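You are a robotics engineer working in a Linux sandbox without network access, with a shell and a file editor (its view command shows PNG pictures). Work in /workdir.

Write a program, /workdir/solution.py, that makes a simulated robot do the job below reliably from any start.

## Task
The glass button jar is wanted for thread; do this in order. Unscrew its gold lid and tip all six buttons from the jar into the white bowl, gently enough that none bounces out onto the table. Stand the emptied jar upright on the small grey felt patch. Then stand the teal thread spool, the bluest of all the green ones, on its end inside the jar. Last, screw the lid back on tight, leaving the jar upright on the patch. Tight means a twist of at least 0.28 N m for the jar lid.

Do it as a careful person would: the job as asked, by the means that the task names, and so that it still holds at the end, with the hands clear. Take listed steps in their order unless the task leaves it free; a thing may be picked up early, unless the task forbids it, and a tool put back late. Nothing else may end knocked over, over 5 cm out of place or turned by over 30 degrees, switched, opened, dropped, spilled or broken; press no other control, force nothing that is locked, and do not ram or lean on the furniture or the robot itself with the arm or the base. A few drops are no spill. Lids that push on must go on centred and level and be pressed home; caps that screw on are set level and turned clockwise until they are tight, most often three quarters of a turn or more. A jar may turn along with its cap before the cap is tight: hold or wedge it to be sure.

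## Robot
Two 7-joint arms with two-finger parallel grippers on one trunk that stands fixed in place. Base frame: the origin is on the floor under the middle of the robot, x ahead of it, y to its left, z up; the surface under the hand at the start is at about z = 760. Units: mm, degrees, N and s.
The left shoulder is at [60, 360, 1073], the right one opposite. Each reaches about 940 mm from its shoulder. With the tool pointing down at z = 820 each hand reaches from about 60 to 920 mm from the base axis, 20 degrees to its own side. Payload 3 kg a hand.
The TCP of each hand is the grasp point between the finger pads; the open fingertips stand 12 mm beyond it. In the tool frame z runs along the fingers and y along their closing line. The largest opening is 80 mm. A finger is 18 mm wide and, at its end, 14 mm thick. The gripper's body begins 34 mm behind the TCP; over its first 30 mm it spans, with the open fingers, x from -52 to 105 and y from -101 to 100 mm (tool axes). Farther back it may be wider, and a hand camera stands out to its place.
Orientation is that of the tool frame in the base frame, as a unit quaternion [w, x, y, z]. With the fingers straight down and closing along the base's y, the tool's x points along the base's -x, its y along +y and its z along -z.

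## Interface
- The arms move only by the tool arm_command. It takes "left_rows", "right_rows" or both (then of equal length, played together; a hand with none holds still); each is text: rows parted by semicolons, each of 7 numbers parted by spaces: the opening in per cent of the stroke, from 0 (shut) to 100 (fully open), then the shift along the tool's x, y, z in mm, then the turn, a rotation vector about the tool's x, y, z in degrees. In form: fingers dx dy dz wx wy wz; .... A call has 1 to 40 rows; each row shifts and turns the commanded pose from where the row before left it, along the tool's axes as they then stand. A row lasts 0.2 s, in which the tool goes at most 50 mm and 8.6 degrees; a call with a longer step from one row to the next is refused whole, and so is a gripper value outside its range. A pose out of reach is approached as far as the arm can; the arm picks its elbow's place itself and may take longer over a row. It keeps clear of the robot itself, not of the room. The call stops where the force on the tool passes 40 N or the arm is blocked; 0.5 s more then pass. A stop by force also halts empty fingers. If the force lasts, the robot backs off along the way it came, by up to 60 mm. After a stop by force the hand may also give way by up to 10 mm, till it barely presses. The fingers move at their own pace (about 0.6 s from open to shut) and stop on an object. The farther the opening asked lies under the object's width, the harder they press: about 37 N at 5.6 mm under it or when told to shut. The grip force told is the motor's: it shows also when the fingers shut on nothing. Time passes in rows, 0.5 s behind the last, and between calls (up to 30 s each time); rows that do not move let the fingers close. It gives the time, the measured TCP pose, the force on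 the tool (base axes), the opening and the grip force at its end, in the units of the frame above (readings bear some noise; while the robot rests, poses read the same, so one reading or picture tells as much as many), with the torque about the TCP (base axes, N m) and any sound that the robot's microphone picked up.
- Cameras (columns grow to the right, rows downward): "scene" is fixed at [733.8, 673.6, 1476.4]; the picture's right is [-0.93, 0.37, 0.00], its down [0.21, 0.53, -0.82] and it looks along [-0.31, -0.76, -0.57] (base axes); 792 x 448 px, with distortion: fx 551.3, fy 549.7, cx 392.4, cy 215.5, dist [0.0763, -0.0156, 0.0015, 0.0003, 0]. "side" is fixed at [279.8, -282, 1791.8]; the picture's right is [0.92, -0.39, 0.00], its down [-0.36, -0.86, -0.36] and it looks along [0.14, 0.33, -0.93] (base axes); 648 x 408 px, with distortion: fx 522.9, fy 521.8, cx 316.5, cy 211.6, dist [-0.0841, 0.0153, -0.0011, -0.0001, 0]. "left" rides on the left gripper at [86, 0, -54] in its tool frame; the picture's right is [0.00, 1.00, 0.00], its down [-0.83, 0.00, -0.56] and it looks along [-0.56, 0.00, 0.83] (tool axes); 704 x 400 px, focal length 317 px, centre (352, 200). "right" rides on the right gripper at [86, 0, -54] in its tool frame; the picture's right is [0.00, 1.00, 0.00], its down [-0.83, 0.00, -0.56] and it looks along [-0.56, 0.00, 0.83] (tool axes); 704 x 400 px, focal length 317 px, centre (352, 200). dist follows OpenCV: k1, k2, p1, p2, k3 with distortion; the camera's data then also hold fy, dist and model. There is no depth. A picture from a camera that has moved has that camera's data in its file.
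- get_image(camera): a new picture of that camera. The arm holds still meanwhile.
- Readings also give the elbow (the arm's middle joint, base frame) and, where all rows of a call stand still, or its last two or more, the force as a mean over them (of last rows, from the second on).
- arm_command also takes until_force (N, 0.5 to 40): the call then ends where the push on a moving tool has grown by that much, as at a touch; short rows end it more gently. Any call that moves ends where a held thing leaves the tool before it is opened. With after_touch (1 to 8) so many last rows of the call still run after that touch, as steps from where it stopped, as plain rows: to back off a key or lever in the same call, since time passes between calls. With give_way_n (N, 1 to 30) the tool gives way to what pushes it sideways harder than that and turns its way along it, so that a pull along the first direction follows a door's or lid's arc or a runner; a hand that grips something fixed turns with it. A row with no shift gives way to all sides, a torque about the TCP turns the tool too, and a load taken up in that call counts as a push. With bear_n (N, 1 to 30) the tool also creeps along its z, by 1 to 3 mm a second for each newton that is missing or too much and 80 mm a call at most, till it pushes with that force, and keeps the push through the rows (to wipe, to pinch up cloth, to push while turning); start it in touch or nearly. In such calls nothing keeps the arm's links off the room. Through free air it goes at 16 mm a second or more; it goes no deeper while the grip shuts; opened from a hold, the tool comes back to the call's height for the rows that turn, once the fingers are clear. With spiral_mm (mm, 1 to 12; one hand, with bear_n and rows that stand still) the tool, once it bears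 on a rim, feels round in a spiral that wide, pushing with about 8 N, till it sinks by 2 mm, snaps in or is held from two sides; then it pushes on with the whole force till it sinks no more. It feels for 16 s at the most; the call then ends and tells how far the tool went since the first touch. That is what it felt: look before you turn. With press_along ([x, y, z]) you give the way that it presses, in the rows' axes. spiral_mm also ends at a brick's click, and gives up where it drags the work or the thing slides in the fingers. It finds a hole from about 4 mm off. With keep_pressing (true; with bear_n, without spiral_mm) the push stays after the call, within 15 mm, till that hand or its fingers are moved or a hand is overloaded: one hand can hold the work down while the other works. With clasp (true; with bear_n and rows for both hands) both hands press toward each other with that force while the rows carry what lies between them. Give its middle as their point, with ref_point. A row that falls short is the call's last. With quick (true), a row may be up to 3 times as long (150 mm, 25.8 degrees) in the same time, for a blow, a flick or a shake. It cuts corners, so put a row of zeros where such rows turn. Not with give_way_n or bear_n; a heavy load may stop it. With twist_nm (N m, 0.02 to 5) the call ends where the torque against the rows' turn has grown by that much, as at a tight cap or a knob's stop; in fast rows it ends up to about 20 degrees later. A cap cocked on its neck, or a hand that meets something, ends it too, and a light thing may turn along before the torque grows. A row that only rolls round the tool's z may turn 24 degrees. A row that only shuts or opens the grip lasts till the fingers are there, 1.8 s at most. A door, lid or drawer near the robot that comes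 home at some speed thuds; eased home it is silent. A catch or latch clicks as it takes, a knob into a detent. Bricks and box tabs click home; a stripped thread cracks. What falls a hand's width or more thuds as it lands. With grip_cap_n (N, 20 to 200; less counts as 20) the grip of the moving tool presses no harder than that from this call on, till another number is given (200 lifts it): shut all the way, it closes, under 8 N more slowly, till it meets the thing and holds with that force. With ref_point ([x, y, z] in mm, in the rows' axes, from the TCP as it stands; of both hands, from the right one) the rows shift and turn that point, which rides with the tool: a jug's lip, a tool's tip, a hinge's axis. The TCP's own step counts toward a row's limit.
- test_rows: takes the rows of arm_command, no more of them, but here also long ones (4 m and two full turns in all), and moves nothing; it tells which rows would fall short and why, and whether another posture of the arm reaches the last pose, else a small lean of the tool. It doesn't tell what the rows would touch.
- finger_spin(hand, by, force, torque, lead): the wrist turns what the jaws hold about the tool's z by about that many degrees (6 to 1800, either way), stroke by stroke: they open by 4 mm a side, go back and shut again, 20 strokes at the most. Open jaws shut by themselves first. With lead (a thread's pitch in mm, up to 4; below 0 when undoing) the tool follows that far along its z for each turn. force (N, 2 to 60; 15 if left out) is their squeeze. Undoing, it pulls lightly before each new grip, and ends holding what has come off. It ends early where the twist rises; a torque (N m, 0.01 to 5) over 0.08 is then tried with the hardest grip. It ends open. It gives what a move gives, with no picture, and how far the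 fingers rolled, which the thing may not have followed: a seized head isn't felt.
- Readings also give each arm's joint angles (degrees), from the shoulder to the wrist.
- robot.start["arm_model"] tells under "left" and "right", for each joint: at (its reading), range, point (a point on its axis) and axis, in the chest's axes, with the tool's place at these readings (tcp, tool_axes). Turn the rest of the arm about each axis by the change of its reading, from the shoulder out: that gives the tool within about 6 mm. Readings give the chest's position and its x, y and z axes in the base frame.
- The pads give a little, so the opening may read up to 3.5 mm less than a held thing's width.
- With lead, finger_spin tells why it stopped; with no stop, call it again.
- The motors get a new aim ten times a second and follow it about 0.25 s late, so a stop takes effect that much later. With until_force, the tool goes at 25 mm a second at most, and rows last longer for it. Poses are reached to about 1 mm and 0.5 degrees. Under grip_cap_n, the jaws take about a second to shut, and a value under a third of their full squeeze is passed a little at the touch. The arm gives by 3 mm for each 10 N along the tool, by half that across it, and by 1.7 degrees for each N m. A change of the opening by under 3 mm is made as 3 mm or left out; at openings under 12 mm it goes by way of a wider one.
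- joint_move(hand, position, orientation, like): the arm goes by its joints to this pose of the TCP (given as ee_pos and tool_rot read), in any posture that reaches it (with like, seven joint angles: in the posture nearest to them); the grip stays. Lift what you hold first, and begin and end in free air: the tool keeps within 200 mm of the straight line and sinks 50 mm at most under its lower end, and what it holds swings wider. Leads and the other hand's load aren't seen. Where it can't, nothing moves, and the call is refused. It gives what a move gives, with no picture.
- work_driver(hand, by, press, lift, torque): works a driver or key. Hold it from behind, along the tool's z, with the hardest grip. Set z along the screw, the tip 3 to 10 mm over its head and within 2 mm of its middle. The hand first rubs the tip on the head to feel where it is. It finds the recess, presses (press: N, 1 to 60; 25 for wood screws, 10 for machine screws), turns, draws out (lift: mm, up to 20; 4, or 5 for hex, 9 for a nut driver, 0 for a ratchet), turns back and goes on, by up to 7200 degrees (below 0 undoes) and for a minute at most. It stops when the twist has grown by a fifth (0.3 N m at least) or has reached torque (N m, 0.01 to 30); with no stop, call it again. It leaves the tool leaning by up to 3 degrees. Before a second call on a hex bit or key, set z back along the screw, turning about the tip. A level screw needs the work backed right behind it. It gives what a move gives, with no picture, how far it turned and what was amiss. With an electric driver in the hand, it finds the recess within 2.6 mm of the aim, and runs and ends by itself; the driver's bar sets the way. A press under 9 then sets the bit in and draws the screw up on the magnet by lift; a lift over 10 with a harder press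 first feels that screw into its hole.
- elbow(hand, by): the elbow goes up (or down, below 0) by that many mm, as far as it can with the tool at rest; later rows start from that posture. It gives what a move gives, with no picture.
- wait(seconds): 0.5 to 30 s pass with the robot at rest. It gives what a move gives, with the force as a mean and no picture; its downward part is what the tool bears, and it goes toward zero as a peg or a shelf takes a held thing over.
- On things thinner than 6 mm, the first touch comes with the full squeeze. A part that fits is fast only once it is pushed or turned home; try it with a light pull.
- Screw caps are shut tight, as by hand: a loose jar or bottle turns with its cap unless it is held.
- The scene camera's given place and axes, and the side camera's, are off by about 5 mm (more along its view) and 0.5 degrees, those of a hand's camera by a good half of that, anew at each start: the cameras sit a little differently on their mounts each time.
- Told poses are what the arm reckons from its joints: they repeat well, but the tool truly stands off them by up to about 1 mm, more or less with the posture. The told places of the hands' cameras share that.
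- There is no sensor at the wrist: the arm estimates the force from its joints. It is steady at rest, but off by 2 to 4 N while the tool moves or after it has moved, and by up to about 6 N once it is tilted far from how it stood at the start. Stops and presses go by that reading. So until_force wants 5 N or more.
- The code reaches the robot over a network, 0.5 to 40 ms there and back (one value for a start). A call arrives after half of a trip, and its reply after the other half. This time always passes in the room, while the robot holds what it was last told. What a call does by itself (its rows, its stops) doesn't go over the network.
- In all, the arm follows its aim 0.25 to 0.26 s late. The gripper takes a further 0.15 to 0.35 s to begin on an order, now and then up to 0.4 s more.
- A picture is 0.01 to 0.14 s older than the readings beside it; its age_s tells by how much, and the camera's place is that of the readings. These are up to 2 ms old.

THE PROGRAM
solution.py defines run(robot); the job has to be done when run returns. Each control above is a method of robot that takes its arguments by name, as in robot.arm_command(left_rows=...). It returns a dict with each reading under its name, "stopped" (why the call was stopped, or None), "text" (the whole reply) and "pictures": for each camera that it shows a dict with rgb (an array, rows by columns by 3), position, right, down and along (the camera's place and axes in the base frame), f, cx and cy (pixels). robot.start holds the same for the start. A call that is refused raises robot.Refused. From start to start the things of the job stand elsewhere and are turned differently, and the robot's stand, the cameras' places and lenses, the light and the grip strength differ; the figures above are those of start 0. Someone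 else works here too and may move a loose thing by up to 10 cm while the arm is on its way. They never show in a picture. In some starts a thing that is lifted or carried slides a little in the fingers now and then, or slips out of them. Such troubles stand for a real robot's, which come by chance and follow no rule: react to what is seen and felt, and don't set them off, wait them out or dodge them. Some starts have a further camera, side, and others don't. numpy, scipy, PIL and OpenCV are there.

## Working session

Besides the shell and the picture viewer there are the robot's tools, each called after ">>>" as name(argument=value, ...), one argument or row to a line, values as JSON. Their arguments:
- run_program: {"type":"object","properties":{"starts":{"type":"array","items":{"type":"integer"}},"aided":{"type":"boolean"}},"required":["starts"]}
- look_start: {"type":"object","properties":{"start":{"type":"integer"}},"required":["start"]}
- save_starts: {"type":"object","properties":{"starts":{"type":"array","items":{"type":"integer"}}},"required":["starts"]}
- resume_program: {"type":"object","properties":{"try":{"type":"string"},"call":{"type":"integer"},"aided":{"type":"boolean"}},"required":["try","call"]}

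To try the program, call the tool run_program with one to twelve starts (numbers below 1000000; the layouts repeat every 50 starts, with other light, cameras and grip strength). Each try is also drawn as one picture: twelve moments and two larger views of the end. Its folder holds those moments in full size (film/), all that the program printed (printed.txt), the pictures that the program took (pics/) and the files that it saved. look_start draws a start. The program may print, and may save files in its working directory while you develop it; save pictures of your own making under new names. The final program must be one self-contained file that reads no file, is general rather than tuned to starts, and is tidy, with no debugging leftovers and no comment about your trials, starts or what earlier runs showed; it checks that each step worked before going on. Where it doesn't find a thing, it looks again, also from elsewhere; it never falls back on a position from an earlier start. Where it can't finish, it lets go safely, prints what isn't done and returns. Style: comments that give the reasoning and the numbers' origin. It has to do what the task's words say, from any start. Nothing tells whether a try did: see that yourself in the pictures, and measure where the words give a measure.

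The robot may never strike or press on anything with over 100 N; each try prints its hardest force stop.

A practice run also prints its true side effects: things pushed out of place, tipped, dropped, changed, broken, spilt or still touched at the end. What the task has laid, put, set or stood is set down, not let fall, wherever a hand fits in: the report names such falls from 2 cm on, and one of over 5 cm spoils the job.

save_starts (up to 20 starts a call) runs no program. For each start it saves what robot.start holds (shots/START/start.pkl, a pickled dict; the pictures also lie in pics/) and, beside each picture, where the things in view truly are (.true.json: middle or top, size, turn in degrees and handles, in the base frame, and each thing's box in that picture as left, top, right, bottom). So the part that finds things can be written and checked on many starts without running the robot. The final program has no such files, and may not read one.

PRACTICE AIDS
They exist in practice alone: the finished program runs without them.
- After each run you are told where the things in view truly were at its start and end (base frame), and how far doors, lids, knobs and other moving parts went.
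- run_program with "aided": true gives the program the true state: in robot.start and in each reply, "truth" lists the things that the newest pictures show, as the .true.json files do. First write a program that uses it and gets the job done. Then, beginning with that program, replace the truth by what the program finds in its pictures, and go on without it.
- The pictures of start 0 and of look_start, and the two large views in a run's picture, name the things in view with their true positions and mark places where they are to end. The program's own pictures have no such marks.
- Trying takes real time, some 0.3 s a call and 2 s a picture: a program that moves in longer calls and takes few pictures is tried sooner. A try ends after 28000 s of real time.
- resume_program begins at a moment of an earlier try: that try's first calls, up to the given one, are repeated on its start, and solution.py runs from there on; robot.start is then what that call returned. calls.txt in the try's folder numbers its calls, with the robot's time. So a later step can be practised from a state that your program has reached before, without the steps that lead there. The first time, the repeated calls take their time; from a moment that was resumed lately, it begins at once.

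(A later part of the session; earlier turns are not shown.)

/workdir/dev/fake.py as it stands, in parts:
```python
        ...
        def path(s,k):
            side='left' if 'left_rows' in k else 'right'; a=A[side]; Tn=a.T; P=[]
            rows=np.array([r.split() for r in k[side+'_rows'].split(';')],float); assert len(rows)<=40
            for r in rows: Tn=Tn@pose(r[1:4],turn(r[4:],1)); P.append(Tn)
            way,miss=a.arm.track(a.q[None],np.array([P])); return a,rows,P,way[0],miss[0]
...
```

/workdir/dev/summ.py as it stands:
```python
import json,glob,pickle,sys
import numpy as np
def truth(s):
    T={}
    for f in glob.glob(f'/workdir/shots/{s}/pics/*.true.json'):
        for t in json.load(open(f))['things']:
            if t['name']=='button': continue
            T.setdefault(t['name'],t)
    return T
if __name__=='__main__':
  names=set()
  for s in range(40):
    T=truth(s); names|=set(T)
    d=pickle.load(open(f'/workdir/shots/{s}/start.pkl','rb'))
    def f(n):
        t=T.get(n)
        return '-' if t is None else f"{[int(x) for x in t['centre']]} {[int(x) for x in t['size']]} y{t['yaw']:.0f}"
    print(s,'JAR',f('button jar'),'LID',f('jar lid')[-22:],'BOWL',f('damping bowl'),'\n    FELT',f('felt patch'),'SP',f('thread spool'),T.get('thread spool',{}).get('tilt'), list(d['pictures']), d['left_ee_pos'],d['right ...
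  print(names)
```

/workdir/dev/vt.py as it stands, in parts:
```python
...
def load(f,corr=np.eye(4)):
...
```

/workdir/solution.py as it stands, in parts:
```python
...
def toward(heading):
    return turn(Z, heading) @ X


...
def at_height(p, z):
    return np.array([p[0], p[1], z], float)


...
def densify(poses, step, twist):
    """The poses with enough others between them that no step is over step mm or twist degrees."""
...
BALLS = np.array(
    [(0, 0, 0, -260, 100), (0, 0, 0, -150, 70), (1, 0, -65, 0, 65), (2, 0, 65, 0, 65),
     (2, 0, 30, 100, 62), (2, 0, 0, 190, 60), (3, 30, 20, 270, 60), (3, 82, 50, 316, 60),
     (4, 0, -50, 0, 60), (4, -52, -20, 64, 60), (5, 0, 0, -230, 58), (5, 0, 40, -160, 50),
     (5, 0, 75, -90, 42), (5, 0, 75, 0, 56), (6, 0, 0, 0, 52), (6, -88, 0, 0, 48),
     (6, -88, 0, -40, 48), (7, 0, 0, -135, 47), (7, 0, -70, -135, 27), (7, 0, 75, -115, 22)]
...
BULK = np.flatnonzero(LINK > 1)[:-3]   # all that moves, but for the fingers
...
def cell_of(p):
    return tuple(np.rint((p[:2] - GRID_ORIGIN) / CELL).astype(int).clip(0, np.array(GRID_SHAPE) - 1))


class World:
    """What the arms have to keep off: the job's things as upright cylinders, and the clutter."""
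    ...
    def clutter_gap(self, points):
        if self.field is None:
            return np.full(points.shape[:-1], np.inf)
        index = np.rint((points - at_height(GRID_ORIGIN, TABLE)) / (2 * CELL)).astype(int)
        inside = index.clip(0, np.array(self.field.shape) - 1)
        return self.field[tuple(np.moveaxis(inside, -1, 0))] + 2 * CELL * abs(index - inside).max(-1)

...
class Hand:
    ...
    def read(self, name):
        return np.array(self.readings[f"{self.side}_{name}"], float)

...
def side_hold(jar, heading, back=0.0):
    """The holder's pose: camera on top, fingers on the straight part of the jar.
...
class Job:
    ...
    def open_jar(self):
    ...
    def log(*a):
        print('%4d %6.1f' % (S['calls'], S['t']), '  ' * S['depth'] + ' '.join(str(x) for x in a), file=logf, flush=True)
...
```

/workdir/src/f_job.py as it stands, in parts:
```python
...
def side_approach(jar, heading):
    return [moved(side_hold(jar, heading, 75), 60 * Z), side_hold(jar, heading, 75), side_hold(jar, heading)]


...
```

View /tmp/chk1.png

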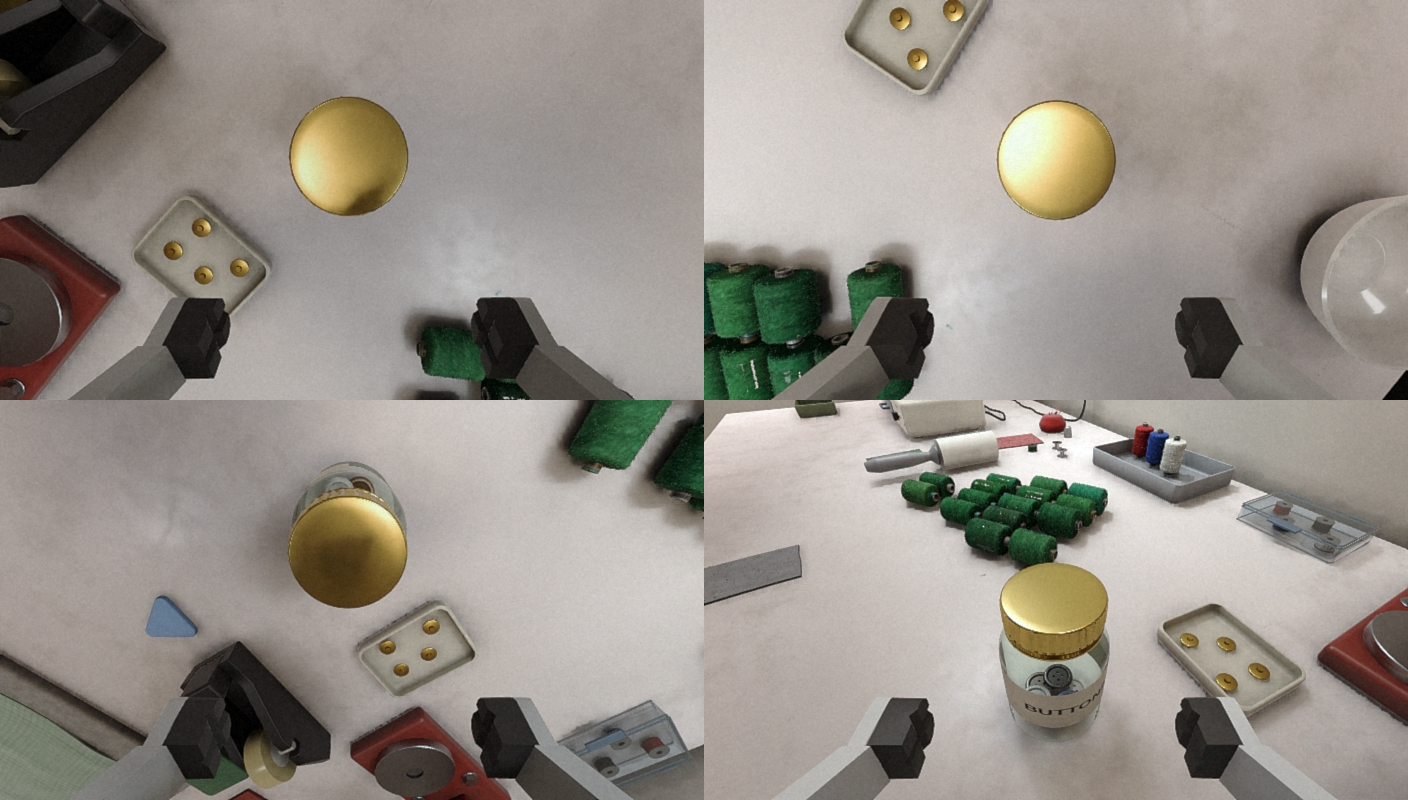

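```bash
cd /workdir && grep -n "class World" -A95 src/*.py | cut -d- -f3- | cut -c1-130; ls runs/100_start417 | head -30
```

```text
src/b_arm.py:145:class World:
    """What the arms have to keep off: the job's things as upright cylinders, and the clutter."""

    def __init__(self):
        self.things = {}                     # name: (foot, radius, height)
        self.bare = np.zeros(GRID_SHAPE)     # mm from each cell to the end of the bare table
        self.heights = np.zeros(GRID_SHAPE)  # height of the clutter on each cell
        self.field = None                    # mm from each voxel to the clutter

    def set_clutter(self, heights):
        self.heights = heights
        coarse = ndimage.maximum_filter(heights, 2)[::2, ::2]
        solid = coarse[..., None] > np.maximum(2 * CELL * np.arange(50), 8)
        self.field = ndimage.distance_transform_edt(~solid, 2 * CELL).astype(np.float32)

    def add_clutter(self, points):
        near = np.any([apart(grid_points(), p) < 40 for p in points], 0)
        self.set_clutter(np.maximum(self.heights, near * (points[:, 2].mean() - TABLE)))

    def clutter_gap(self, points):
        if self.field is None:
            return np.full(points.shape[:-1], np.inf)
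        index = np.rint((points - at_height(GRID_ORIGIN, TABLE)) / (2 * CELL)).astype(int)
        inside = index.clip(0, np.array(self.field.shape) - 1)
        return self.field[tuple(np.moveaxis(inside, -1, 0))] + 2 * CELL * abs(index - inside).max(-1)

    def things_gap(self, points, skip):
        gap = np.full(points.shape[:-1], np.inf)
        for name, (foot, radius, height) in self.things.items():
            if name not in skip:
                beside, above = apart(points, foot) - radius, points[..., 2] - foot[2] - height
                gap = np.minimum(gap, np.hypot(beside.clip(0), above.clip(0)))
        return gap


003_survey_left.pkl
005_survey_left.pkl
008_survey_right.pkl
010_survey_right.pkl
013_survey_left.pkl
015_survey_left.pkl
018_survey_right.pkl
020_survey_right.pkl
023_survey_left.pkl
025_survey_left.pkl
028_survey_right.pkl
030_survey_right.pkl
034_see_jar_left.pkl
037_calibrate_left.pkl
041_calibrate_left.pkl
044_calibrate_left.pkl
046_see_felt_left.pkl
048_see_bowl_left.pkl
050_see_jar_left.pkl
057_calibrate_right.pkl
060_calibrate_right.pkl
063_calibrate_right.pkl
069_see_jar_left.pkl
072_shift_jar_left.pkl
085_see_jar_left.pkl
093_hold_jar_right.pkl
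095_hold_jar_right.pkl
097_hold_jar_right.pkl
106_open_jar_left.pkl
138_see_jar_in_hand_right.pkl
```

```bash
cd /workdir && grep -n "add_clutter\|set_clutter" src/*.py; grep -n "def clutter_heights" -A62 src/e_see.py | cut -d- -f2- | cut -c1-130; grep -n "def strain" -A48 src/c_hand.py | cut -d- -f2-; grep -n "^HAND_BALLS\|^TOOL_BALLS\|_BALLS =" -A6 src/b_arm.py | head -40
```

```text
src/b_arm.py:154:    def set_clutter(self, heights):
src/b_arm.py:160:    def add_clutter(self, points):
src/b_arm.py:162:        self.set_clutter(np.maximum(self.heights, near * (points[:, 2].mean() - TABLE)))
src/c_hand.py:173:                    self.world.add_clutter(self.arm.balls(self.q)[0][LINK >= 6])
src/f_job.py:185:        self.world.set_clutter(heights * (grid_points()[..., 0] > min(p[0] for p in seen)))
src/f_job.py:203:        self.world.set_clutter(heights * (table & ~own))
49:    def strain(self, way, skip=(), other_q=None, paired=False, load=None):
        """Cost of each of n sequences of postures; infinite where one collides or meets a limit.

        With paired, the two grippers may come close: the caller has laid them out to fit.
        """
        centres, radii = self.arm.balls(way, self.load if load is None else load)
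        link = np.append(LINK, np.full(len(radii) - len(LINK), 7))
        things, height = self.world.things_gap(centres, skip), centres[..., 2] - TABLE
        things[..., BULK] -= 6           # the corners of the gripper's body stand out of its balls
        height[..., len(LINK):] += 5     # a load may rest on the table
        gap = np.minimum(things, height)
        gap[..., link == 0] = np.inf
        others, other_radii = self.other.arm.balls(self.other.q if other_q is None else other_q,
                                                   self.other.load)
        between = (cdist(centres.reshape(-1, 3), others) - other_radii).reshape(gap.shape + (-1,))
        if paired:
            between[..., link == 7, np.argmax(LINK == 7):] = np.inf
        # joint_move refuses to bring the two forearms nearer than about 70 mm.
        forearms = between[..., (link > 2) & (link < 7), :][..., np.flatnonzero((LINK > 2) & (LINK < 7))].min((1, 2, 3))
        # It also strays from the planned line by up to 20 mm, and the other shoulder is just in reach.
        shoulder = (between[..., np.flatnonzero(LINK <= 3)].min((1, 3)) - radii).min(1)
        # The robot keeps its arms clear of its own body; 20 mm more stay out of that rule's way.
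        own = np.linalg.norm(centres[..., link >= 6, None, :] - centres[..., None, link <= 3, :], axis=-1)
        gap[..., link >= 6] = np.minimum(gap[..., link >= 6], (own - radii[link <= 3]).min(-1) - 20)
        gap = np.minimum(gap, between.min(-1) - 5).min(1) - radii
        # The clutter map overstates what is there, so it makes a way dear but not impossible. Only
        # the fingers and small loads, which the caller places with more care, come close to it cheaply.
        clutter = self.world.clutter_gap(centres).min(1) - radii
        bulky = np.append(BULK, np.arange(len(LINK), len(link)) if self.cargo == "jar" else BULK[:0])
        bulk = np.minimum(clutter, things.min(1) - radii - 4)[:, bulky]
        clutter = clutter[:, link > 1]
        room = self.arm.room(way).min(1)
        cost = (4 * closeness(room, 25) + (way[..., 2] ** 2).max(1) + 0.5 * closeness(gap, 40).sum(1)
                + 12 * closeness(forearms - 60, 45) + 12 * closeness(shoulder, 45)
                + 0.7 * closeness(clutter, 30).sum(1) + 5 * closeness(bulk, 12).max(1))
        return np.where((room > 3) & (gap.min(1) > 0), cost, np.inf)

    def rank(self, paths, from_here=False, bias=None, **context):
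        """The tool paths that the arm can follow, best first, as (cost, index, postures).

        Each starts in the posture that suits it best, or with from_here in the present one.
        """
        paths = [densify([self.pose] * from_here + list(path), 45, 12) for path in paths]
        length = max(map(len, paths), default=0)
        starts = [self.q[None] if from_here else self.arm.postures(path[0]) for path in paths]
        owner = np.repeat(np.arange(len(paths)), [len(s) for s in starts])
        if not len(owner):
            return []
        padded = np.array([path + path[-1:] * (length - len(path)) for path in paths])
```

```bash
cd /workdir && sed -n 150,260p src/c_hand.py; sed -n 140,208p src/f_job.py
```

```text
        return reply["stopped"]

    def try_travel(self, goal, T):
        """Go through free air to T in the posture goal, in hops short enough to keep to the route.

        Tells whether the arm got there.
        """
        hops = []
        for via in self.route(goal):
            last = hops[-1] if hops else self.q
            hops += list(np.linspace(last, via, int(np.degrees(abs(via - last).max()) / 50) + 2)[1:])
        missed = True
        for q in hops:
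            before = self.q, self.pose
            # After a hop that the robot refused, the next one cuts a corner that has to be checked.
            if missed and q is not hops[0] and np.isinf(self.strain(np.linspace(self.q, q, 20)[None, 1:])[0]):
                break
            try:
                stopped, missed = self.hop(q, T if q is hops[-1] else self.arm.tcp(q)), False
            except self.robot.Refused:
                stopped, missed = None, True
            if stopped:
                if "force" in stopped:   # something unseen is there: back off, and go round it from now on
                    self.world.add_clutter(self.arm.balls(self.q)[0][LINK >= 6])
                    self.hop(*before)
                raise Trouble(f"the {self.side} arm was stopped: {stopped}")
        # joint_move keeps the two hands farther apart than they need be; rows can go the last bit.
        if missed and abs(goal - self.q).max() < 1 and self.rank([[T]], from_here=True) and self.can_follow([T]):
            self.go(T, step=20)
            return True
        return not missed

    def hop(self, q, T):
        stopped = self.note(self.robot.joint_move(
            hand=self.side, position=T[:3, 3].tolist(), like=np.degrees(q).tolist(),
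            orientation=np.roll(Rotation.from_matrix(T[:3, :3]).as_quat(), 1).tolist()))
        self.aim = self.pose
        return stopped

    def reach(self, paths, **context):
        """Go to the start of the best of these tool paths, and tell which one it is."""
        for _, index, way in self.rank(paths, **context)[:6]:
            if self.try_travel(way[0], paths[index][0]):
                return index
        raise Trouble(f"the {self.side} arm cannot get there")

    def rows(self, poses):
        steps = [np.linalg.inv(a) @ b for a, b in zip(poses, poses[1:])]
        return "; ".join(" ".join(f"{x:.3f}" for x in (
            self.grip, *s[:3, 3], *Rotation.from_matrix(s[:3, :3]).as_rotvec(degrees=True))) for s in steps)

    def can_follow(self, path):
        """The robot's own verdict on a path; it picks the elbow's place, so it has the last word."""
        poses = densify([self.aim, *path], 60, 15)
        poses = [poses[i] for i in np.unique(np.linspace(0, len(poses) - 1, 41).round().astype(int))]
        return "fall short" not in self.robot.test_rows(**{f"{self.side}_rows": self.rows(poses)})["text"]

    def follow(self, path, step=30.0, twist=7.0, **options):
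        """Run rows from the commanded pose through the path. Gives the reason of a stop, if any."""
        poses = densify([self.aim, *path], step, twist)
        for first in range(0, len(poses) - 1, 40):
            part = poses[first:first + 41]
            reply = self.robot.arm_command(**{f"{self.side}_rows": self.rows(part)}, **options)
            self.aim = part[-1]
            if self.note(reply):
                return reply["stopped"]
            if "out of reach" in reply["text"]:
                self.aim = self.pose
                if np.linalg.norm(self.aim[:3, 3] - part[-1][:3, 3]) > 4:
                    raise Trouble(f"the {self.side} arm fell short")
        return None

    def go(self, *path, **options):
        """Rows in free air. They count from the measured pose, which cancels the arm's own error."""
        self.aim = self.pose
        stopped = self.follow(path, **options)
        if stopped:
            raise Trouble(f"the {self.side} hand was stopped: {stopped}")

    def shift(self, by, **options):
        self.go(moved(self.pose, by), **options)

    def feel(self, T, step=2.0, force=6.0):
        """Go slowly to T and tell whether something was touched first.

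        The force reading wanders by 2 to 4 N in motion, so a touch needs more than that.
        """
        self.aim = self.pose
        return bool(self.follow([T], step=step, until_force=force))

    def fingers(self, opening):
        """Open to so many mm, or shut with 0."""
        self.grip = 100 * opening / 80
        if opening:
            self.cargo, self.load = None, NO_LOAD
        self.follow([self.aim])

    def shut_on(self, width):
        """Shut the fingers on a thing this wide, in their smallest steps of 3 mm.

        At their own pace they would jolt it if it is off centre, enough to topple a spool in the jar.
        """
        openings = [*np.arange(self.read("opening") - 3.1, width - 3, -3.1), 0]
        rows = "; ".join(f"{100 * opening / 80:.2f} 0 0 0 0 0 0" for opening in openings)
        self.grip = 0.0
        self.note(self.robot.arm_command(**{f"{self.side}_rows": rows}))

    # ---- seeing

    def shoot(self):
        reply = self.robot.get_image(camera=self.side)
    def __init__(self, robot):
        self.world = World()
        readings = dict(robot.start)
        self.left, self.right = (Hand(robot, side, readings, self.world) for side in ("left", "right"))
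        self.left.other, self.right.other = self.right, self.left
        self.worker, self.holder = self.left, self.right
        self.jar = self.bowl = self.felt = self.lid = self.spool = None
        self.capped = self.tight = True
        self.jolted = False   # whether the jar has slipped from the fingers since the spool was last seen
        self.astray = False   # whether it has slipped or gone missing, and not been seen standing since
        self.shot = None   # the picture in which a thing was last located
        self.divide = None  # blueness that parts the teal thread from the other greens in this light
        self.hold = None   # how the holder has the jar, as long as that stands
        self.tried = []    # places where work on the lid was begun
        self.missed = []   # directions from which the fingers have not got hold of the spool
        self.flaws = []    # what went amiss and cannot be mended
        self.blind = {}    # for each thing, camera places from which it was last looked for in vain

    # ---- looking

    def rest(self, hand):
        if np.linalg.norm(hand.pose[:3, 3] - hand.rest_pose[:3, 3]) > 20:
            hand.reach([[hand.rest_pose]])

    def survey(self):
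        """Look the table over with both cameras: where the job's things are, and what else is there."""
        pairs = []
        # Straight down, then ahead, then from high enough to see the tops of tall things.
        for x, z, lean in ((380, 1160, -19), (450, 1160, 0), (330, 1340, 10)):
            for hand, y in ((self.left, 260), (self.right, -260)):
                hand.fingers(80)
                hand.go(pose((x, y, z), tool(0, lean)), step=45)
                first = hand.shoot()
                hand.shift(45 * Y)
                pairs.append((first, hand.shoot()))
        views = [(shot, shot.hit(shot.centre, TABLE)) for shot, _ in pairs]
        lids = [find_lid(shot, TABLE + LID_TOP, middle, 480, CAPPED_SHAPE) for shot, middle in views[:4]]
        lid = next((T[:3, 3] for T in lids if T is not None), None)
        bowl, felt = (max((find(shot, middle, 480) for shot, middle in views[:2]), key=lambda f: f[1])[0]
                      for find in (find_bowl, find_felt))
        spool, self.divide = teal_among_greens(views)

        # The near looks need the clutter, and the clutter map needs the job's things taken out.
        heights, bare = clutter_map(pairs)
        seen = [p for p in (lid, spool) + tuple(T[:3, 3] for T in (bowl, felt) if T is not None) if p is not None]
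        self.world.set_clutter(heights * (grid_points()[..., 0] > min(p[0] for p in seen)))
        self.rest(self.holder)
        self.jar = None if lid is None else at_height(lid, TABLE)
        self.see_jar()
        self.calibrate(self.worker)
        self.bowl = None if bowl is None else bowl[:3, 3]
        self.felt = felt
        self.spool = None if spool is None else pose(spool)
        self.see_felt()
        self.see_bowl()
        self.see_jar()

        points = grid_points()
        places = [(self.jar, JAR_R), (self.bowl, BOWL_R), (self.felt[:3, 3], 64)]
        # Only what lies beyond the nearest of the job's things is sure to be table and not floor.
        table = points[..., 0] > min(p[0] - 0.8 * radius for p, radius in places)
        places += [(p, 40) for p in seen if p is not spool]   # where they were when the map was made
        own = np.any([apart(points, p) < radius + 22 for p, radius in places], 0)
        self.world.set_clutter(heights * (table & ~own))
        self.world.bare = ndimage.distance_transform_edt(np.pad(table & (bare | own), 1), CELL)[1:-1, 1:-1]
        self.rest(self.worker)
        self.calibrate(self.holder)
        self.rest(self.holder)
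```

```bash
cd /workdir && grep -n "def clutter_map" -A50 src/*.py | cut -d- -f3- | cut -c1-130; grep -n "^BULK\|^LINK\|^BALLS\|^ARM_BALLS" -B12 -A3 src/b_arm.py | cut -d- -f2- | head -50; ls runs/100_start417/*.st | head -3; sed -n 1,30p dev/dbg.py
```

```text
src/e_see.py:415:def clutter_map(pairs):
    """Height of whatever stands on each cell of the map, and the cells seen to be bare."""
    points = np.vstack([stereo_points(*pair) for pair in pairs])
    bare, black = np.zeros((2, *GRID_SHAPE), bool)
    for shot in (shot for pair in pairs for shot in pair):
        table, cells = bare_table(shot).astype(np.float32), shot.project(grid_points())
        light, _, green = shot.tones(2)
        bare |= sample(table, cells) > 0.99
        black |= sample(shot.shown * (light < np.median(light[table > 0]) - 1.1) * (abs(green) < 0.2), cells) > 0.99
        # A point through which some camera sees bare table is a false match.
        uv = shot.project(points).astype(int).clip(0, np.array(table.shape[::-1]) - 1)
        points = points[table[uv[:, 1], uv[:, 0]] == 0]
    cells = np.rint((points[:, :2] - GRID_ORIGIN) / CELL).astype(int)
    inside = ((cells >= 0) & (cells < GRID_SHAPE)).all(1)
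    heights = np.zeros(GRID_SHAPE)
    np.maximum.at(heights, tuple(cells[inside].T), points[inside, 2] - TABLE)
    heights = ndimage.median_filter(heights, 3)
    # Bare table also shows under what juts out from a tall thing, such as a lever. The ends of such
    # thin parts are seen poorly, so all that is tall is grown by 20 mm.
    tall = heights > 200
    tall &= ndimage.binary_propagation(tall & ~bare, mask=ndimage.binary_dilation(tall, iterations=6))
    grown = ndimage.maximum_filter((heights + 20) * tall, footprint=np.hypot(*stencil(20, CELL)) <= 20)
    # Black things show too little texture to be matched, so a large one counts as high as a held jar's grip.
    least = np.where(ndimage.binary_opening(black & ~bare, np.ones((7, 7))), 55, 15)
    return np.maximum(np.maximum(heights, least) * ~bare, grown), bare


def obstacles_round(shot, spool):
    """Places at half a spool's height, near the teal one, where there is something else."""
    green = greens(shot, 1.0)[0] > 0.5
    itself = ndimage.binary_dilation(shot.cover(SPOOL_SHAPE @ spool[:3, :3].T + spool[:3, 3]), iterations=3)
    # Contact shadows and cores border on the thread; they are not things of their own.
    other = ~bare_table(shot) & ~ndimage.binary_dilation(green, iterations=22)
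    taken = ndimage.binary_opening((green & ~itself) | other, iterations=2)
    values, valid, points = shot.plan(taken.astype(np.float32), spool[2, 3], spool[:3, 3], 90, 1.5)
    return points[(values > 0.5) & valid]


def camera_correction(sightings):
    """The camera's true place in its told frame, from (told frame, pose) sightings of the lid.

    The lid stands still at a known height, so all that differs between the sightings is the
    camera's doing. The priors are the 3 mm and 0.3 degrees that the cameras are said to be off.
    Also gives the worst misfit in mm.
    """
    seen = [(told, np.linalg.inv(told) @ T[:, 3]) for told, T in sightings]

    def misfit(x):
        correction = pose(x[:3], turn(x[3:6], 1))
        tops = np.array([(told @ correction @ local)[:3] for told, local in seen])
        return np.concatenate([(tops - at_height(x[6:], TABLE + LID_TOP)).ravel() / 0.5, x[:3] / 3, x[3:6] / 0.3])
# ---------------------------------------------------------------- arm model

# Link offsets, from the joint points of robot.start["arm_model"].
UPPER_ARM = np.array([82.5, 0.0, 316.0])
FOREARM = np.array([-82.5, 0.0, 384.0])
WRIST = np.array([-88.0, 0.0, 207.0])

# Balls that cover the arm: link, centre in that link's frame, radius. Link 7 is the tool frame,
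# with the gripper's body, the box on its back, the camera with its stalk, and the fingers.
10:BALLS = np.array(
    [(0, 0, 0, -260, 100), (0, 0, 0, -150, 70), (1, 0, -65, 0, 65), (2, 0, 65, 0, 65),
     (2, 0, 30, 100, 62), (2, 0, 0, 190, 60), (3, 30, 20, 270, 60), (3, 82, 50, 316, 60),
     (4, 0, -50, 0, 60), (4, -52, -20, 64, 60), (5, 0, 0, -230, 58), (5, 0, 40, -160, 50),
     (5, 0, 75, -90, 42), (5, 0, 75, 0, 56), (6, 0, 0, 0, 52), (6, -88, 0, 0, 48),
     (6, -88, 0, -40, 48), (7, 0, 0, -135, 47), (7, 0, -70, -135, 27), (7, 0, 75, -115, 22)]
    + [(7, 0, y, z, 24) for y in (-80, -40, 0, 40, 80) for z in (-54, -90)]
    + [(7, -34, 0, -60, 22), (7, 93, 0, -68, 22), (7, 55, 0, -85, 12)]
    + [(7, 0, y, -8, 22) for y in (-47, 0, 47)], float)
19:LINK = BALLS[:, 0].astype(int)
3]   # all that moves, but for the fingers
NO_LOAD = np.zeros((0, 4))


runs/100_start417/state_0_survey.st
runs/100_start417/state_133_pour.st
runs/100_start417/state_151_check_empty.st


# ======== development wrapper (not part of the final program)
import pickle, time, functools, traceback, sys, os
np.set_printoptions(precision=1, suppress=True, linewidth=200)
_real_run = run; J0 = Job
RESUME = None
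EXTRA = None
def run(robot):
    logf = open('log.txt', 'w'); posef = open('poses.txt', 'w'); S = dict(n=0, calls=0, depth=0, t=0.0, truth={}, job=None, stack=[])
    def log(*a):
        print('%4d %6.1f' % (S['calls'], S['t']), '  ' * S['depth'] + ' '.join(str(x) for x in a), file=logf, flush=True)
    globals()['LOG'] = log; globals()['DBG'] = S
    def take_truth(r):
        for t in r.get('truth') or []:
            if t['name'] == 'thread spool' and t['size'][0] != 35 or t['name'] == 'felt patch' and t['size'][:2] != [73, 103]: continue
            S['truth'][t['name']] = t
    take_truth(robot.start)
    class P:
        Refused = robot.Refused
        start = robot.start
        def __getattr__(s, k):
            f = getattr(robot, k)
            def g(**kw):
                S['calls'] += 1
                if k == 'joint_move' and S['job'] is not None:
                    h = getattr(S['job'], kw['hand']); qs = np.linspace(h.q, np.radians(kw['like']), 12)
                    a, ra = h.arm.balls(qs); b, rb = h.other.arm.balls(h.other.q)
                    G = np.linalg.norm(a[:, :, None] - b, axis=-1) - ra[:, None] - rb
                    i = np.unravel_index(G.argmin(), G.shape); S['jm'] = 'gap %.0f (start %.0f end %.0f) links %d %d' % (G.min(), G[0].min(), G[-1].min(), LINK[i[1]], LINK[i[2]])
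```

```bash
cd /workdir && ./mk >/dev/null && cat > /tmp/m.py <<'EOF'
import sys,pickle,glob
sys.path.insert(0,'/workdir')
import solution as S
from solution import *
from PIL import Image, ImageDraw
class U(pickle.Unpickler):
    def find_class(s,m,n):
        return getattr(S,n) if hasattr(S,n) and not m.startswith('numpy') else super().find_class(m,n)
fs=sorted(glob.glob('runs/100_start417/*_survey_*.pkl'))
o=[U(open(f,'rb')).load() for f in fs]
print(type(o[0]), list(o[0])[:12] if isinstance(o[0],dict) else '')
EOF
python3 /tmp/m.py; grep -n "pickle" dev/dbg.py
```

```text
<class 'dict'> ['position', 'right', 'down', 'along', 'f', 'cx', 'cy', 'age_s', 'rgb', 'truth', 'tcp', 'other']
4:import pickle, time, functools, traceback, sys, os
32:                    S.setdefault('jms', []).append([jm, False]); pickle.dump(S['jms'], open('jms.pk', 'wb'))
36:                    if k == 'joint_move' and S.get('jms'): S['jms'].pop(); pickle.dump(S['jms'], open('jms.pk', 'wb'))
71:                try: pickle.dump(state_of(j), open('state_%d_%s.st' % (S['calls'], name), 'wb'))
105:        pickle.dump(p, open(name, 'wb')); log('shot', name); return s
110:            d, hands, world, start = pickle.load(open(RESUME[0], 'rb'))
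112:            first = pickle.load(open('/workdir/dev/pics0.pkl', 'rb'))
```

```bash
cd /workdir && cat > /tmp/m.py <<'EOF'
import sys,pickle,glob
sys.path.insert(0,'/workdir')
import solution as S
from solution import *
from PIL import Image, ImageDraw
class U(pickle.Unpickler):
    def find_class(s,m,n):
        return getattr(S,n) if hasattr(S,n) and not m.startswith('numpy') else super().find_class(m,n)
f=sorted(glob.glob('runs/100_start417/state_*open_jar.st'))[0]
d,hands,world,start=U(open(f,'rb')).load()
H=world['heights'] if isinstance(world,dict) else world.heights
for x in range(560,720,10):
    print(x,' '.join('%3d'%H[cell_of(np.array([x,y,760.]))] for y in range(-340,-190,10)))
T=side_hold(np.array([576,-90,760.]),60,75); print(T.round(2))
for y in (-100,0,100):
  for z in (-34,-64,-110):
    print(y,z,[(T@(x,y,z,1))[:3].round() for x in (-30,30)])
p=pickle.load(open(sorted(glob.glob('runs/100_start417/*_survey_right.pkl'))[2],'rb'))
print([t for t in p['truth'] if 'tape' in t['name'] and 'spool' not in t['name']])
EOF
python3 /tmp/m.py
```

```text
560   0   0   0   0   0  15  15  15  15   0   0   0   0   0   0
570   0   0   0   0   0   0  15  15  15   0   0   0   0   0   0
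580   0   0   0   0   0   0   0  15   0   0   0   0   0   0   0
590   0   0   0   0   0  15  29  74  31  15   0   0   0   0   0
600   0   0   0   0  18  49  50  34  31  30  15   0   0   0   0
610   0   0   0  20  55  55  55  55  55  55  26   0   0   0   0
620  15   0   0  55  55  55  55  55  55  55  27   0   0   0   0
630  21  55  55  55  55  55  55  55  55  55   0   0   0   0   0
640  55  55  55  55  55  55  55  55  55  55   0   0   0   0   0
650  55  55  55  55  55  55  55  55  55  55   0   0   0   0   0
660  55  55  55  55  55  55  55  55  55  55   0   0   0   0   0
670  55  55  55  55  55  55  55  55  55  55   0   0 372 372 373
680  55  55  55  55  55  59  55  55  55 383 385 388 391 389 392
690  55  55  55  55  63  63  63  65 384 388 391 392 392 392 393
700  55  55  55  55  59  61  61 383 389 389 392 393 394 394 393
710  55  55  55  55  55  58 379 388 389 398 398 394 395 396 395
[[ 7.0000e-02  8.7000e-01  5.0000e-01  5.3550e+02]
 [ 1.2000e-01 -5.0000e-01  8.6000e-01 -1.6015e+02]
 [ 9.9000e-01  0.0000e+00 -1.4000e-01  8.1300e+02]
 [ 0.0000e+00  0.0000e+00  0.0000e+00  1.0000e+00]]
-100 -34 [array([ 430., -143.,  788.]), array([ 434., -136.,  847.])]
-100 -64 [array([ 415., -169.,  792.]), array([ 419., -161.,  852.])]
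-100 -110 [array([ 392., -208.,  799.]), array([ 397., -201.,  858.])]
0 -34 [array([ 517., -193.,  788.]), array([ 521., -186.,  847.])]
0 -64 [array([ 502., -219.,  792.]), array([ 506., -211.,  852.])]
0 -110 [array([ 479., -258.,  799.]), array([ 483., -251.,  858.])]
100 -34 [array([ 603., -243.,  788.]), array([ 607., -236.,  847.])]
100 -64 [array([ 588., -269.,  792.]), array([ 593., -261.,  852.])]
100 -110 [array([ 566., -308.,  799.]), array([ 570., -301.,  858.])]
[]
```

```bash
cd /workdir && sed -n 60,75p dev/dbg.py; sed -n 106,135p dev/dbg.py; grep -n "def closeness" -A5 src/*.py; sed -n 519,560p src/f_job.py; sed -n 585,624p src/f_job.py; sed -n 1,25p dev/fake.py
```

```text
    def trace(owner, name, brief=False):
        f = getattr(owner, name) if not isinstance(owner, dict) else owner[name]
        @functools.wraps(f)
        def g(*a, **k):
            if owner is J0: S['job'] = a[0]
            who = (a[0].side + '.') if owner is Hand else ''
            args = ' '.join(short(x) for x in a[1:])
            if not brief: log(who + name, args); S['depth'] += 1; S['stack'].append(name)
            if owner is J0 and not S['stack'][:-1] and name != 'let_go' and not brief:
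                j = a[0]; rb = j.left.robot; j.left.robot = j.right.robot = None; sh = j.__dict__.pop('shot', None)
                pics = j.left.readings.pop('pictures', None)
                try: pickle.dump(state_of(j), open('state_%d_%s.st' % (S['calls'], name), 'wb'))
                finally: j.left.robot = j.right.robot = rb; j.shot = sh
            t0 = time.process_time()
            try: r = f(*a, **k)
            except Trouble as e:
    Hand.shoot = shoot2
    proxy = P()
    try:
        if RESUME:
            d, hands, world, start = pickle.load(open(RESUME[0], 'rb'))
            S['calls'] = int(os.path.basename(RESUME[0]).split('_')[1])
            first = pickle.load(open('/workdir/dev/pics0.pkl', 'rb'))
            P.start = dict(robot.start, **{k: v for k, v in start.items() if v is not None}, pictures=first)
            robot.start.update({k: v for k, v in start.items() if v is not None})
            job = Job(proxy); job.__dict__.update(d); job.world.__dict__.update(world); job.hold = job.hold and Hold(*job.hold)
            for h in (job.left, job.right): h.__dict__.update(hands[h.side])
            if EXTRA: return EXTRA(job, proxy)
            work(job, proxy, RESUME[1])
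        else: _real_run(proxy)
    except Exception:
        print(traceback.format_exc()[-900:]); log(traceback.format_exc())
QUIET = ('attempt', 'persist', 'on_felt', 'set_jar', 'set_lid', 'set_spool', 'set_bowl', 'level_paths', 'over_mouth', 'into_mouth', 'free_spots', 'jar_in', 'locate')
BRIEF = ('spool_grips',)
GLOBALS = ('find_lid', 'find_ring', 'find_bowl', 'find_felt', 'find_spool', 'camera_correction', 'bluest_green', 'fit_outline', 'spool_stirred', 'find_fallen')
def work(job, robot, first):
    global Job
    keep = Job
    class Skip:
        def __init__(s, r): s.on = False
        def __getattr__(s, k):
            f = getattr(job, k)
            def g():
                if k == first: s.on = True
                if s.on: return f()
            return g if k in ('survey', 'open_jar', 'pour', 'check_empty', 'jar_to_felt', 'spool_to_jar', 'close_jar', 'leave_jar') else f
src/c_hand.py:3:def closeness(gap, margin):
src/c_hand.py-4-    """Cost of coming nearer than margin: 0 outside it and 1 at contact."""
src/c_hand.py-5-    return (1 - gap / margin).clip(0, 2.5) ** 2
src/c_hand.py-6-
src/c_hand.py-7-
src/c_hand.py-8-class Hand:
    def workplaces(self, near, strokes=()):
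        """Free places where both hands can work on the jar, the easy ones near the given one first."""
        jar = self.world.things.pop("jar", None)
        between = at_height(self.left.arm.shoulder + self.right.arm.shoulder, TABLE) / 2 + 330 * X
        spots = self.free_spots((at_height(near, TABLE) + between) / 2, JAR_R + 40, 10)
        spots = [p for p in spots if apart(p, near) > 50]
        costs = [(hold.cost + apart(p, near) / 100, p) for p in spots for hold in self.holds(p, strokes)[:1]]
        if jar:
            self.world.things["jar"] = jar
        return [p for _, p in sorted(costs, key=lambda c: c[0])[:3]]

    def shift_jar(self, places):
        """Move the jar with the worker, by its lid or neck, where the holder cannot do it."""
        worker = self.worker
        top = self.jar + (LID_TOP if self.capped else JAR_H + 0.5) * Z
        holds = [top_hold(top, h, lean) for h in range(-180, 180, 30) for lean in (25, 10)]
        paths = [[moved(T, 80 * Z), T] for T in holds]
        # Best is a hold from which the arm gets on to the first of the places as it is.
        paths += [[above, T, spun(moved(T, p - self.jar), p, a)]
                  for p in places[:1] for a in (-60, 0, 60) for above, T in paths]
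        worker.fingers(80)
        T = paths[worker.reach(paths, skip=("jar",), bias=[20 * (len(path) < 3) for path in paths])][1]
        was, seen = self.jar, self.jar_in(worker.shoot(), self.jar, 60)
        if seen is None or apart(seen[:3, 3], was) > 15:
            raise Trouble("the jar is no longer where it was")
        self.set_jar(seen[:3, 3])
        T = moved(T, self.jar - was)
        worker.go(moved(T, 30 * Z))
        self.descend(worker, T)
        self.take(worker, "jar", pose(self.jar), JAR_BALLS, 2 * LID_R if self.capped else 48)
        if places and apart(places[0], self.jar) < 45:   # so short a way needs only to clear the felt's edge
            worker.shift(7 * Z, step=3)
            self.set_down(worker, upright(worker.held, worker.pose[:3, :3], places[0]))
        else:
            worker.shift(22 * Z, step=8)
            if not self.carry_jar(worker, places):
                raise Trouble("the jar cannot be carried there")
        worker.shift(70 * Z)

    # ---- step 1: the lid comes off

    def lid_hand_over(self, hold):
    def open_jar(self):
        worker, holder = self.worker, self.holder
        holds = self.plan_hold(OPENING)
        self.tight = False
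        if not self.capped:   # the lid came off in an earlier attempt
            return self.see_lid()
        self.rest(worker)
        self.hold_jar(holds)
        holding = holder.aim
        worker.fingers(80)
        self.hold = self.lid_hand_over(self.hold)
        heading, (start, end) = self.hold.heading, self.hold.ends
        seen = self.jar_in(worker.shoot(), self.jar, 20)
        if seen is None or not self.capped:
            raise Trouble("the lid was lost from sight")
        top = (at_height(seen[:3, 3], self.jar[2]) + self.jar) / 2 + LID_TOP * Z   # both cameras count alike
        first = stroke(top, heading, start, end)[0]
        worker.go(moved(first, 30 * Z))
        self.descend(worker, first, 3)
        rise = PITCH * (end - start) / 360
        for turned in range(end - start, 900, end - start):
            top = self.grip_lid(top)
            poses = stroke(top, heading, start, end, rise)
            if worker.follow(poses[1:], twist=5):
                raise Trouble("the lid would not turn")
            # The thread is a little over three quarters of a turn long: from there on, try a light pull.
            top = top + rise * (turned < 360) * Z
            if turned > 340:
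                if not worker.feel(moved(poses[-1], 14 * Z), step=1.5, force=7):
                    break
                worker.follow(poses[-1:], step=2)
                holder.follow([holding])   # the stop has left it where the pull took it
            worker.fingers(70)
            worker.go(*stroke(top, heading, end, start), twist=8)
        else:
            raise Trouble("the lid does not come off")
        self.capped, self.lid = False, top
        worker.go(moved(worker.pose, 20 * Z), moved(worker.pose, 30 * Z + 45 * toward(heading)), step=15)
        self.put_aside(worker, self.lid_spots())

"""Offline stand-in: kinematics only, finders answer from the truth. usage: fake.py layouts... (log in /tmp/fake/N/log.txt)"""
import os
os.environ['OMP_NUM_THREADS']=os.environ['OPENBLAS_NUM_THREADS']='1'
import sys,glob,pickle,time,io,contextlib
sys.path.insert(0,'/workdir/dev')
from summ import truth
def one(n):
    G={'__name__':'x'}; exec('\n'.join(open(f).read() for f in sorted(glob.glob('/workdir/src/*.py'))),G); globals().update({k:v for k,v in G.items() if k[:2]!='__'})
    start=pickle.load(open(f'/workdir/shots/{n%40}/start.pkl','rb')); T=truth(n%40); c=lambda k:np.array(T[k]['centre'],float)
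    sp=c('thread spool'); d=np.rint((sp[:2]-(758,89))/5).astype(int)
    O=dict(jar=pose(at_height(c('button jar'),760)),bowl=pose(at_height(c('damping bowl'),760)),felt=pose(at_height(c('felt patch'),763),turn(Z,T['felt patch']['yaw']+90)),spool=pose(at_height(sp,777.5),swing(Z,toward(-59))))
    if n>=40:
        rng=np.random.default_rng(n)
        for _ in range(100):
            k=('jar','bowl','felt')[n//40%3]; p=O[k][:3,3]+rng.uniform(40,100)*toward(rng.uniform(0,360)); r=dict(jar=35,bowl=62,felt=62)
            if all(apart(p,O[j][:3,3])>r[k]+r[j] for j in r if j!=k) and sp[0]-758+240+r[k]*.7<p[0]<sp[0]-200: O[k][:3,3]=p; break
    O['lid']=O['jar']@pose(101*Z); St=dict(turn=0.0,on=True,rolled=0,t=0.0,tilt=0,injar=False)
    h,bare=pickle.load(open('/workdir/dev/clutter5.pk','rb')); h=ndimage.shift(h,d,order=0,mode='nearest'); bare=ndimage.shift(bare,d,order=0,mode='nearest')
    G['clutter_map']=lambda pairs:(h,bare)
    class H: pass
    A={}
    for s in('left','right'):
        a=A[s]=H(); a.arm=Arm(start,s); a.q=np.radians(start[s+'_joint angles']); a.T=a.arm.tcp(a.q); a.open=80; a.hold=None
        a.mount=np.linalg.inv(a.T)@told_pose(start['pictures'][s])
    W=dict(jar=62.4,lid=53,spool=34.6)
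```

```bash
cd /workdir && cat > /tmp/m.py <<'EOF'
import sys,pickle,glob,re,os
sys.path.insert(0,'/workdir')
import solution as S
from solution import *
class U(pickle.Unpickler):
    def find_class(s,m,n):
        return getattr(S,n) if hasattr(S,n) and not m.startswith('numpy') else super().find_class(m,n)
def gap(world,jar,h):
    W=World(); W.__dict__.update(world)
    B=BALLS[BULK]; B=B[B[:,0]==7]
    return min((W.clutter_gap(B[:,1:4]@T[:3,:3].T+T[:3,3])-B[:,4]).min() for T in densify(side_approach(jar,h),10,10))
f=sorted(glob.glob('runs/100_start417/state_*open_jar.st'))[0]
d,hands,world,start=U(open(f,'rb')).load()
print([(h,round(gap(world,np.array([576,-90,760.]),h))) for h in range(0,100,10)])
out=[]
for run in sorted(glob.glob('runs/0[5-9]*')+glob.glob('runs/1*')):
    fs=glob.glob(run+'/state_*open_jar.st')
    if not fs or not os.path.exists(run+'/log.txt'): continue
    try: d,hands,world,start=U(open(fs[0],'rb')).load()
    except Exception as e: continue
    L=open(run+'/log.txt').read()
    gs=[]
    for m in re.finditer(r'take (\w+) jar T\[([^\]]*)\]',L): pass
    for m in re.finditer(r'descend (\w+) T\[([^\]]*)\] z\[([^\]]*)\]',L):
        p=np.array(m[2].split(),float); z=np.array(m[3].split(),float)
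        if abs(z[2]+14)<3:
            h=np.degrees(np.arctan2(z[1],z[0])); gs.append(round(gap(world,at_height(p+6*toward(h),760),h)))
    out.append((run[5:],gs,'MET' if 'met something on' in L else ''))
print(len(out)); print([o for o in out if o[1] and min(o[1])<8 or o[2]])
EOF
python3 /tmp/m.py; sed -n 32,44p src/f_job.py; grep -n "self.missed" src/f_job.py
```

```text
[(0, 72), (10, 63), (20, 49), (30, 38), (40, 30), (50, 18), (60, -2), (70, -22), (80, -14), (90, -37)]
118
[('060_start117', [-2, 230], ''), ('060_start119', [108, 4], ''), ('071_start179', [4, 128], ''), ('100_start417', [6, 237], '')]
def side_hold(jar, heading, back=0.0):
    """The holder's pose: camera on top, fingers on the straight part of the jar.

    Pitched down by 8 degrees at this height, the box under the gripper clears the table by 8 mm;
    6 mm short of the axis, the gripper's body clears the glass.
    """
    return pose(jar + 53 * Z - (6 + back) * toward(heading), tool(heading + 180, -82))


def side_approach(jar, heading):
    return [moved(side_hold(jar, heading, 75), 60 * Z), side_hold(jar, heading, 75), side_hold(jar, heading)]


154:        self.missed = []   # directions from which the fingers have not got hold of the spool
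859:                + sum(6 * closeness(angle_between(T[:3, 2], z), 40) for z in self.missed) for T, _, fit in grips]
861:        self.missed.append(T[:3, 2])
866:        self.missed.clear()
```

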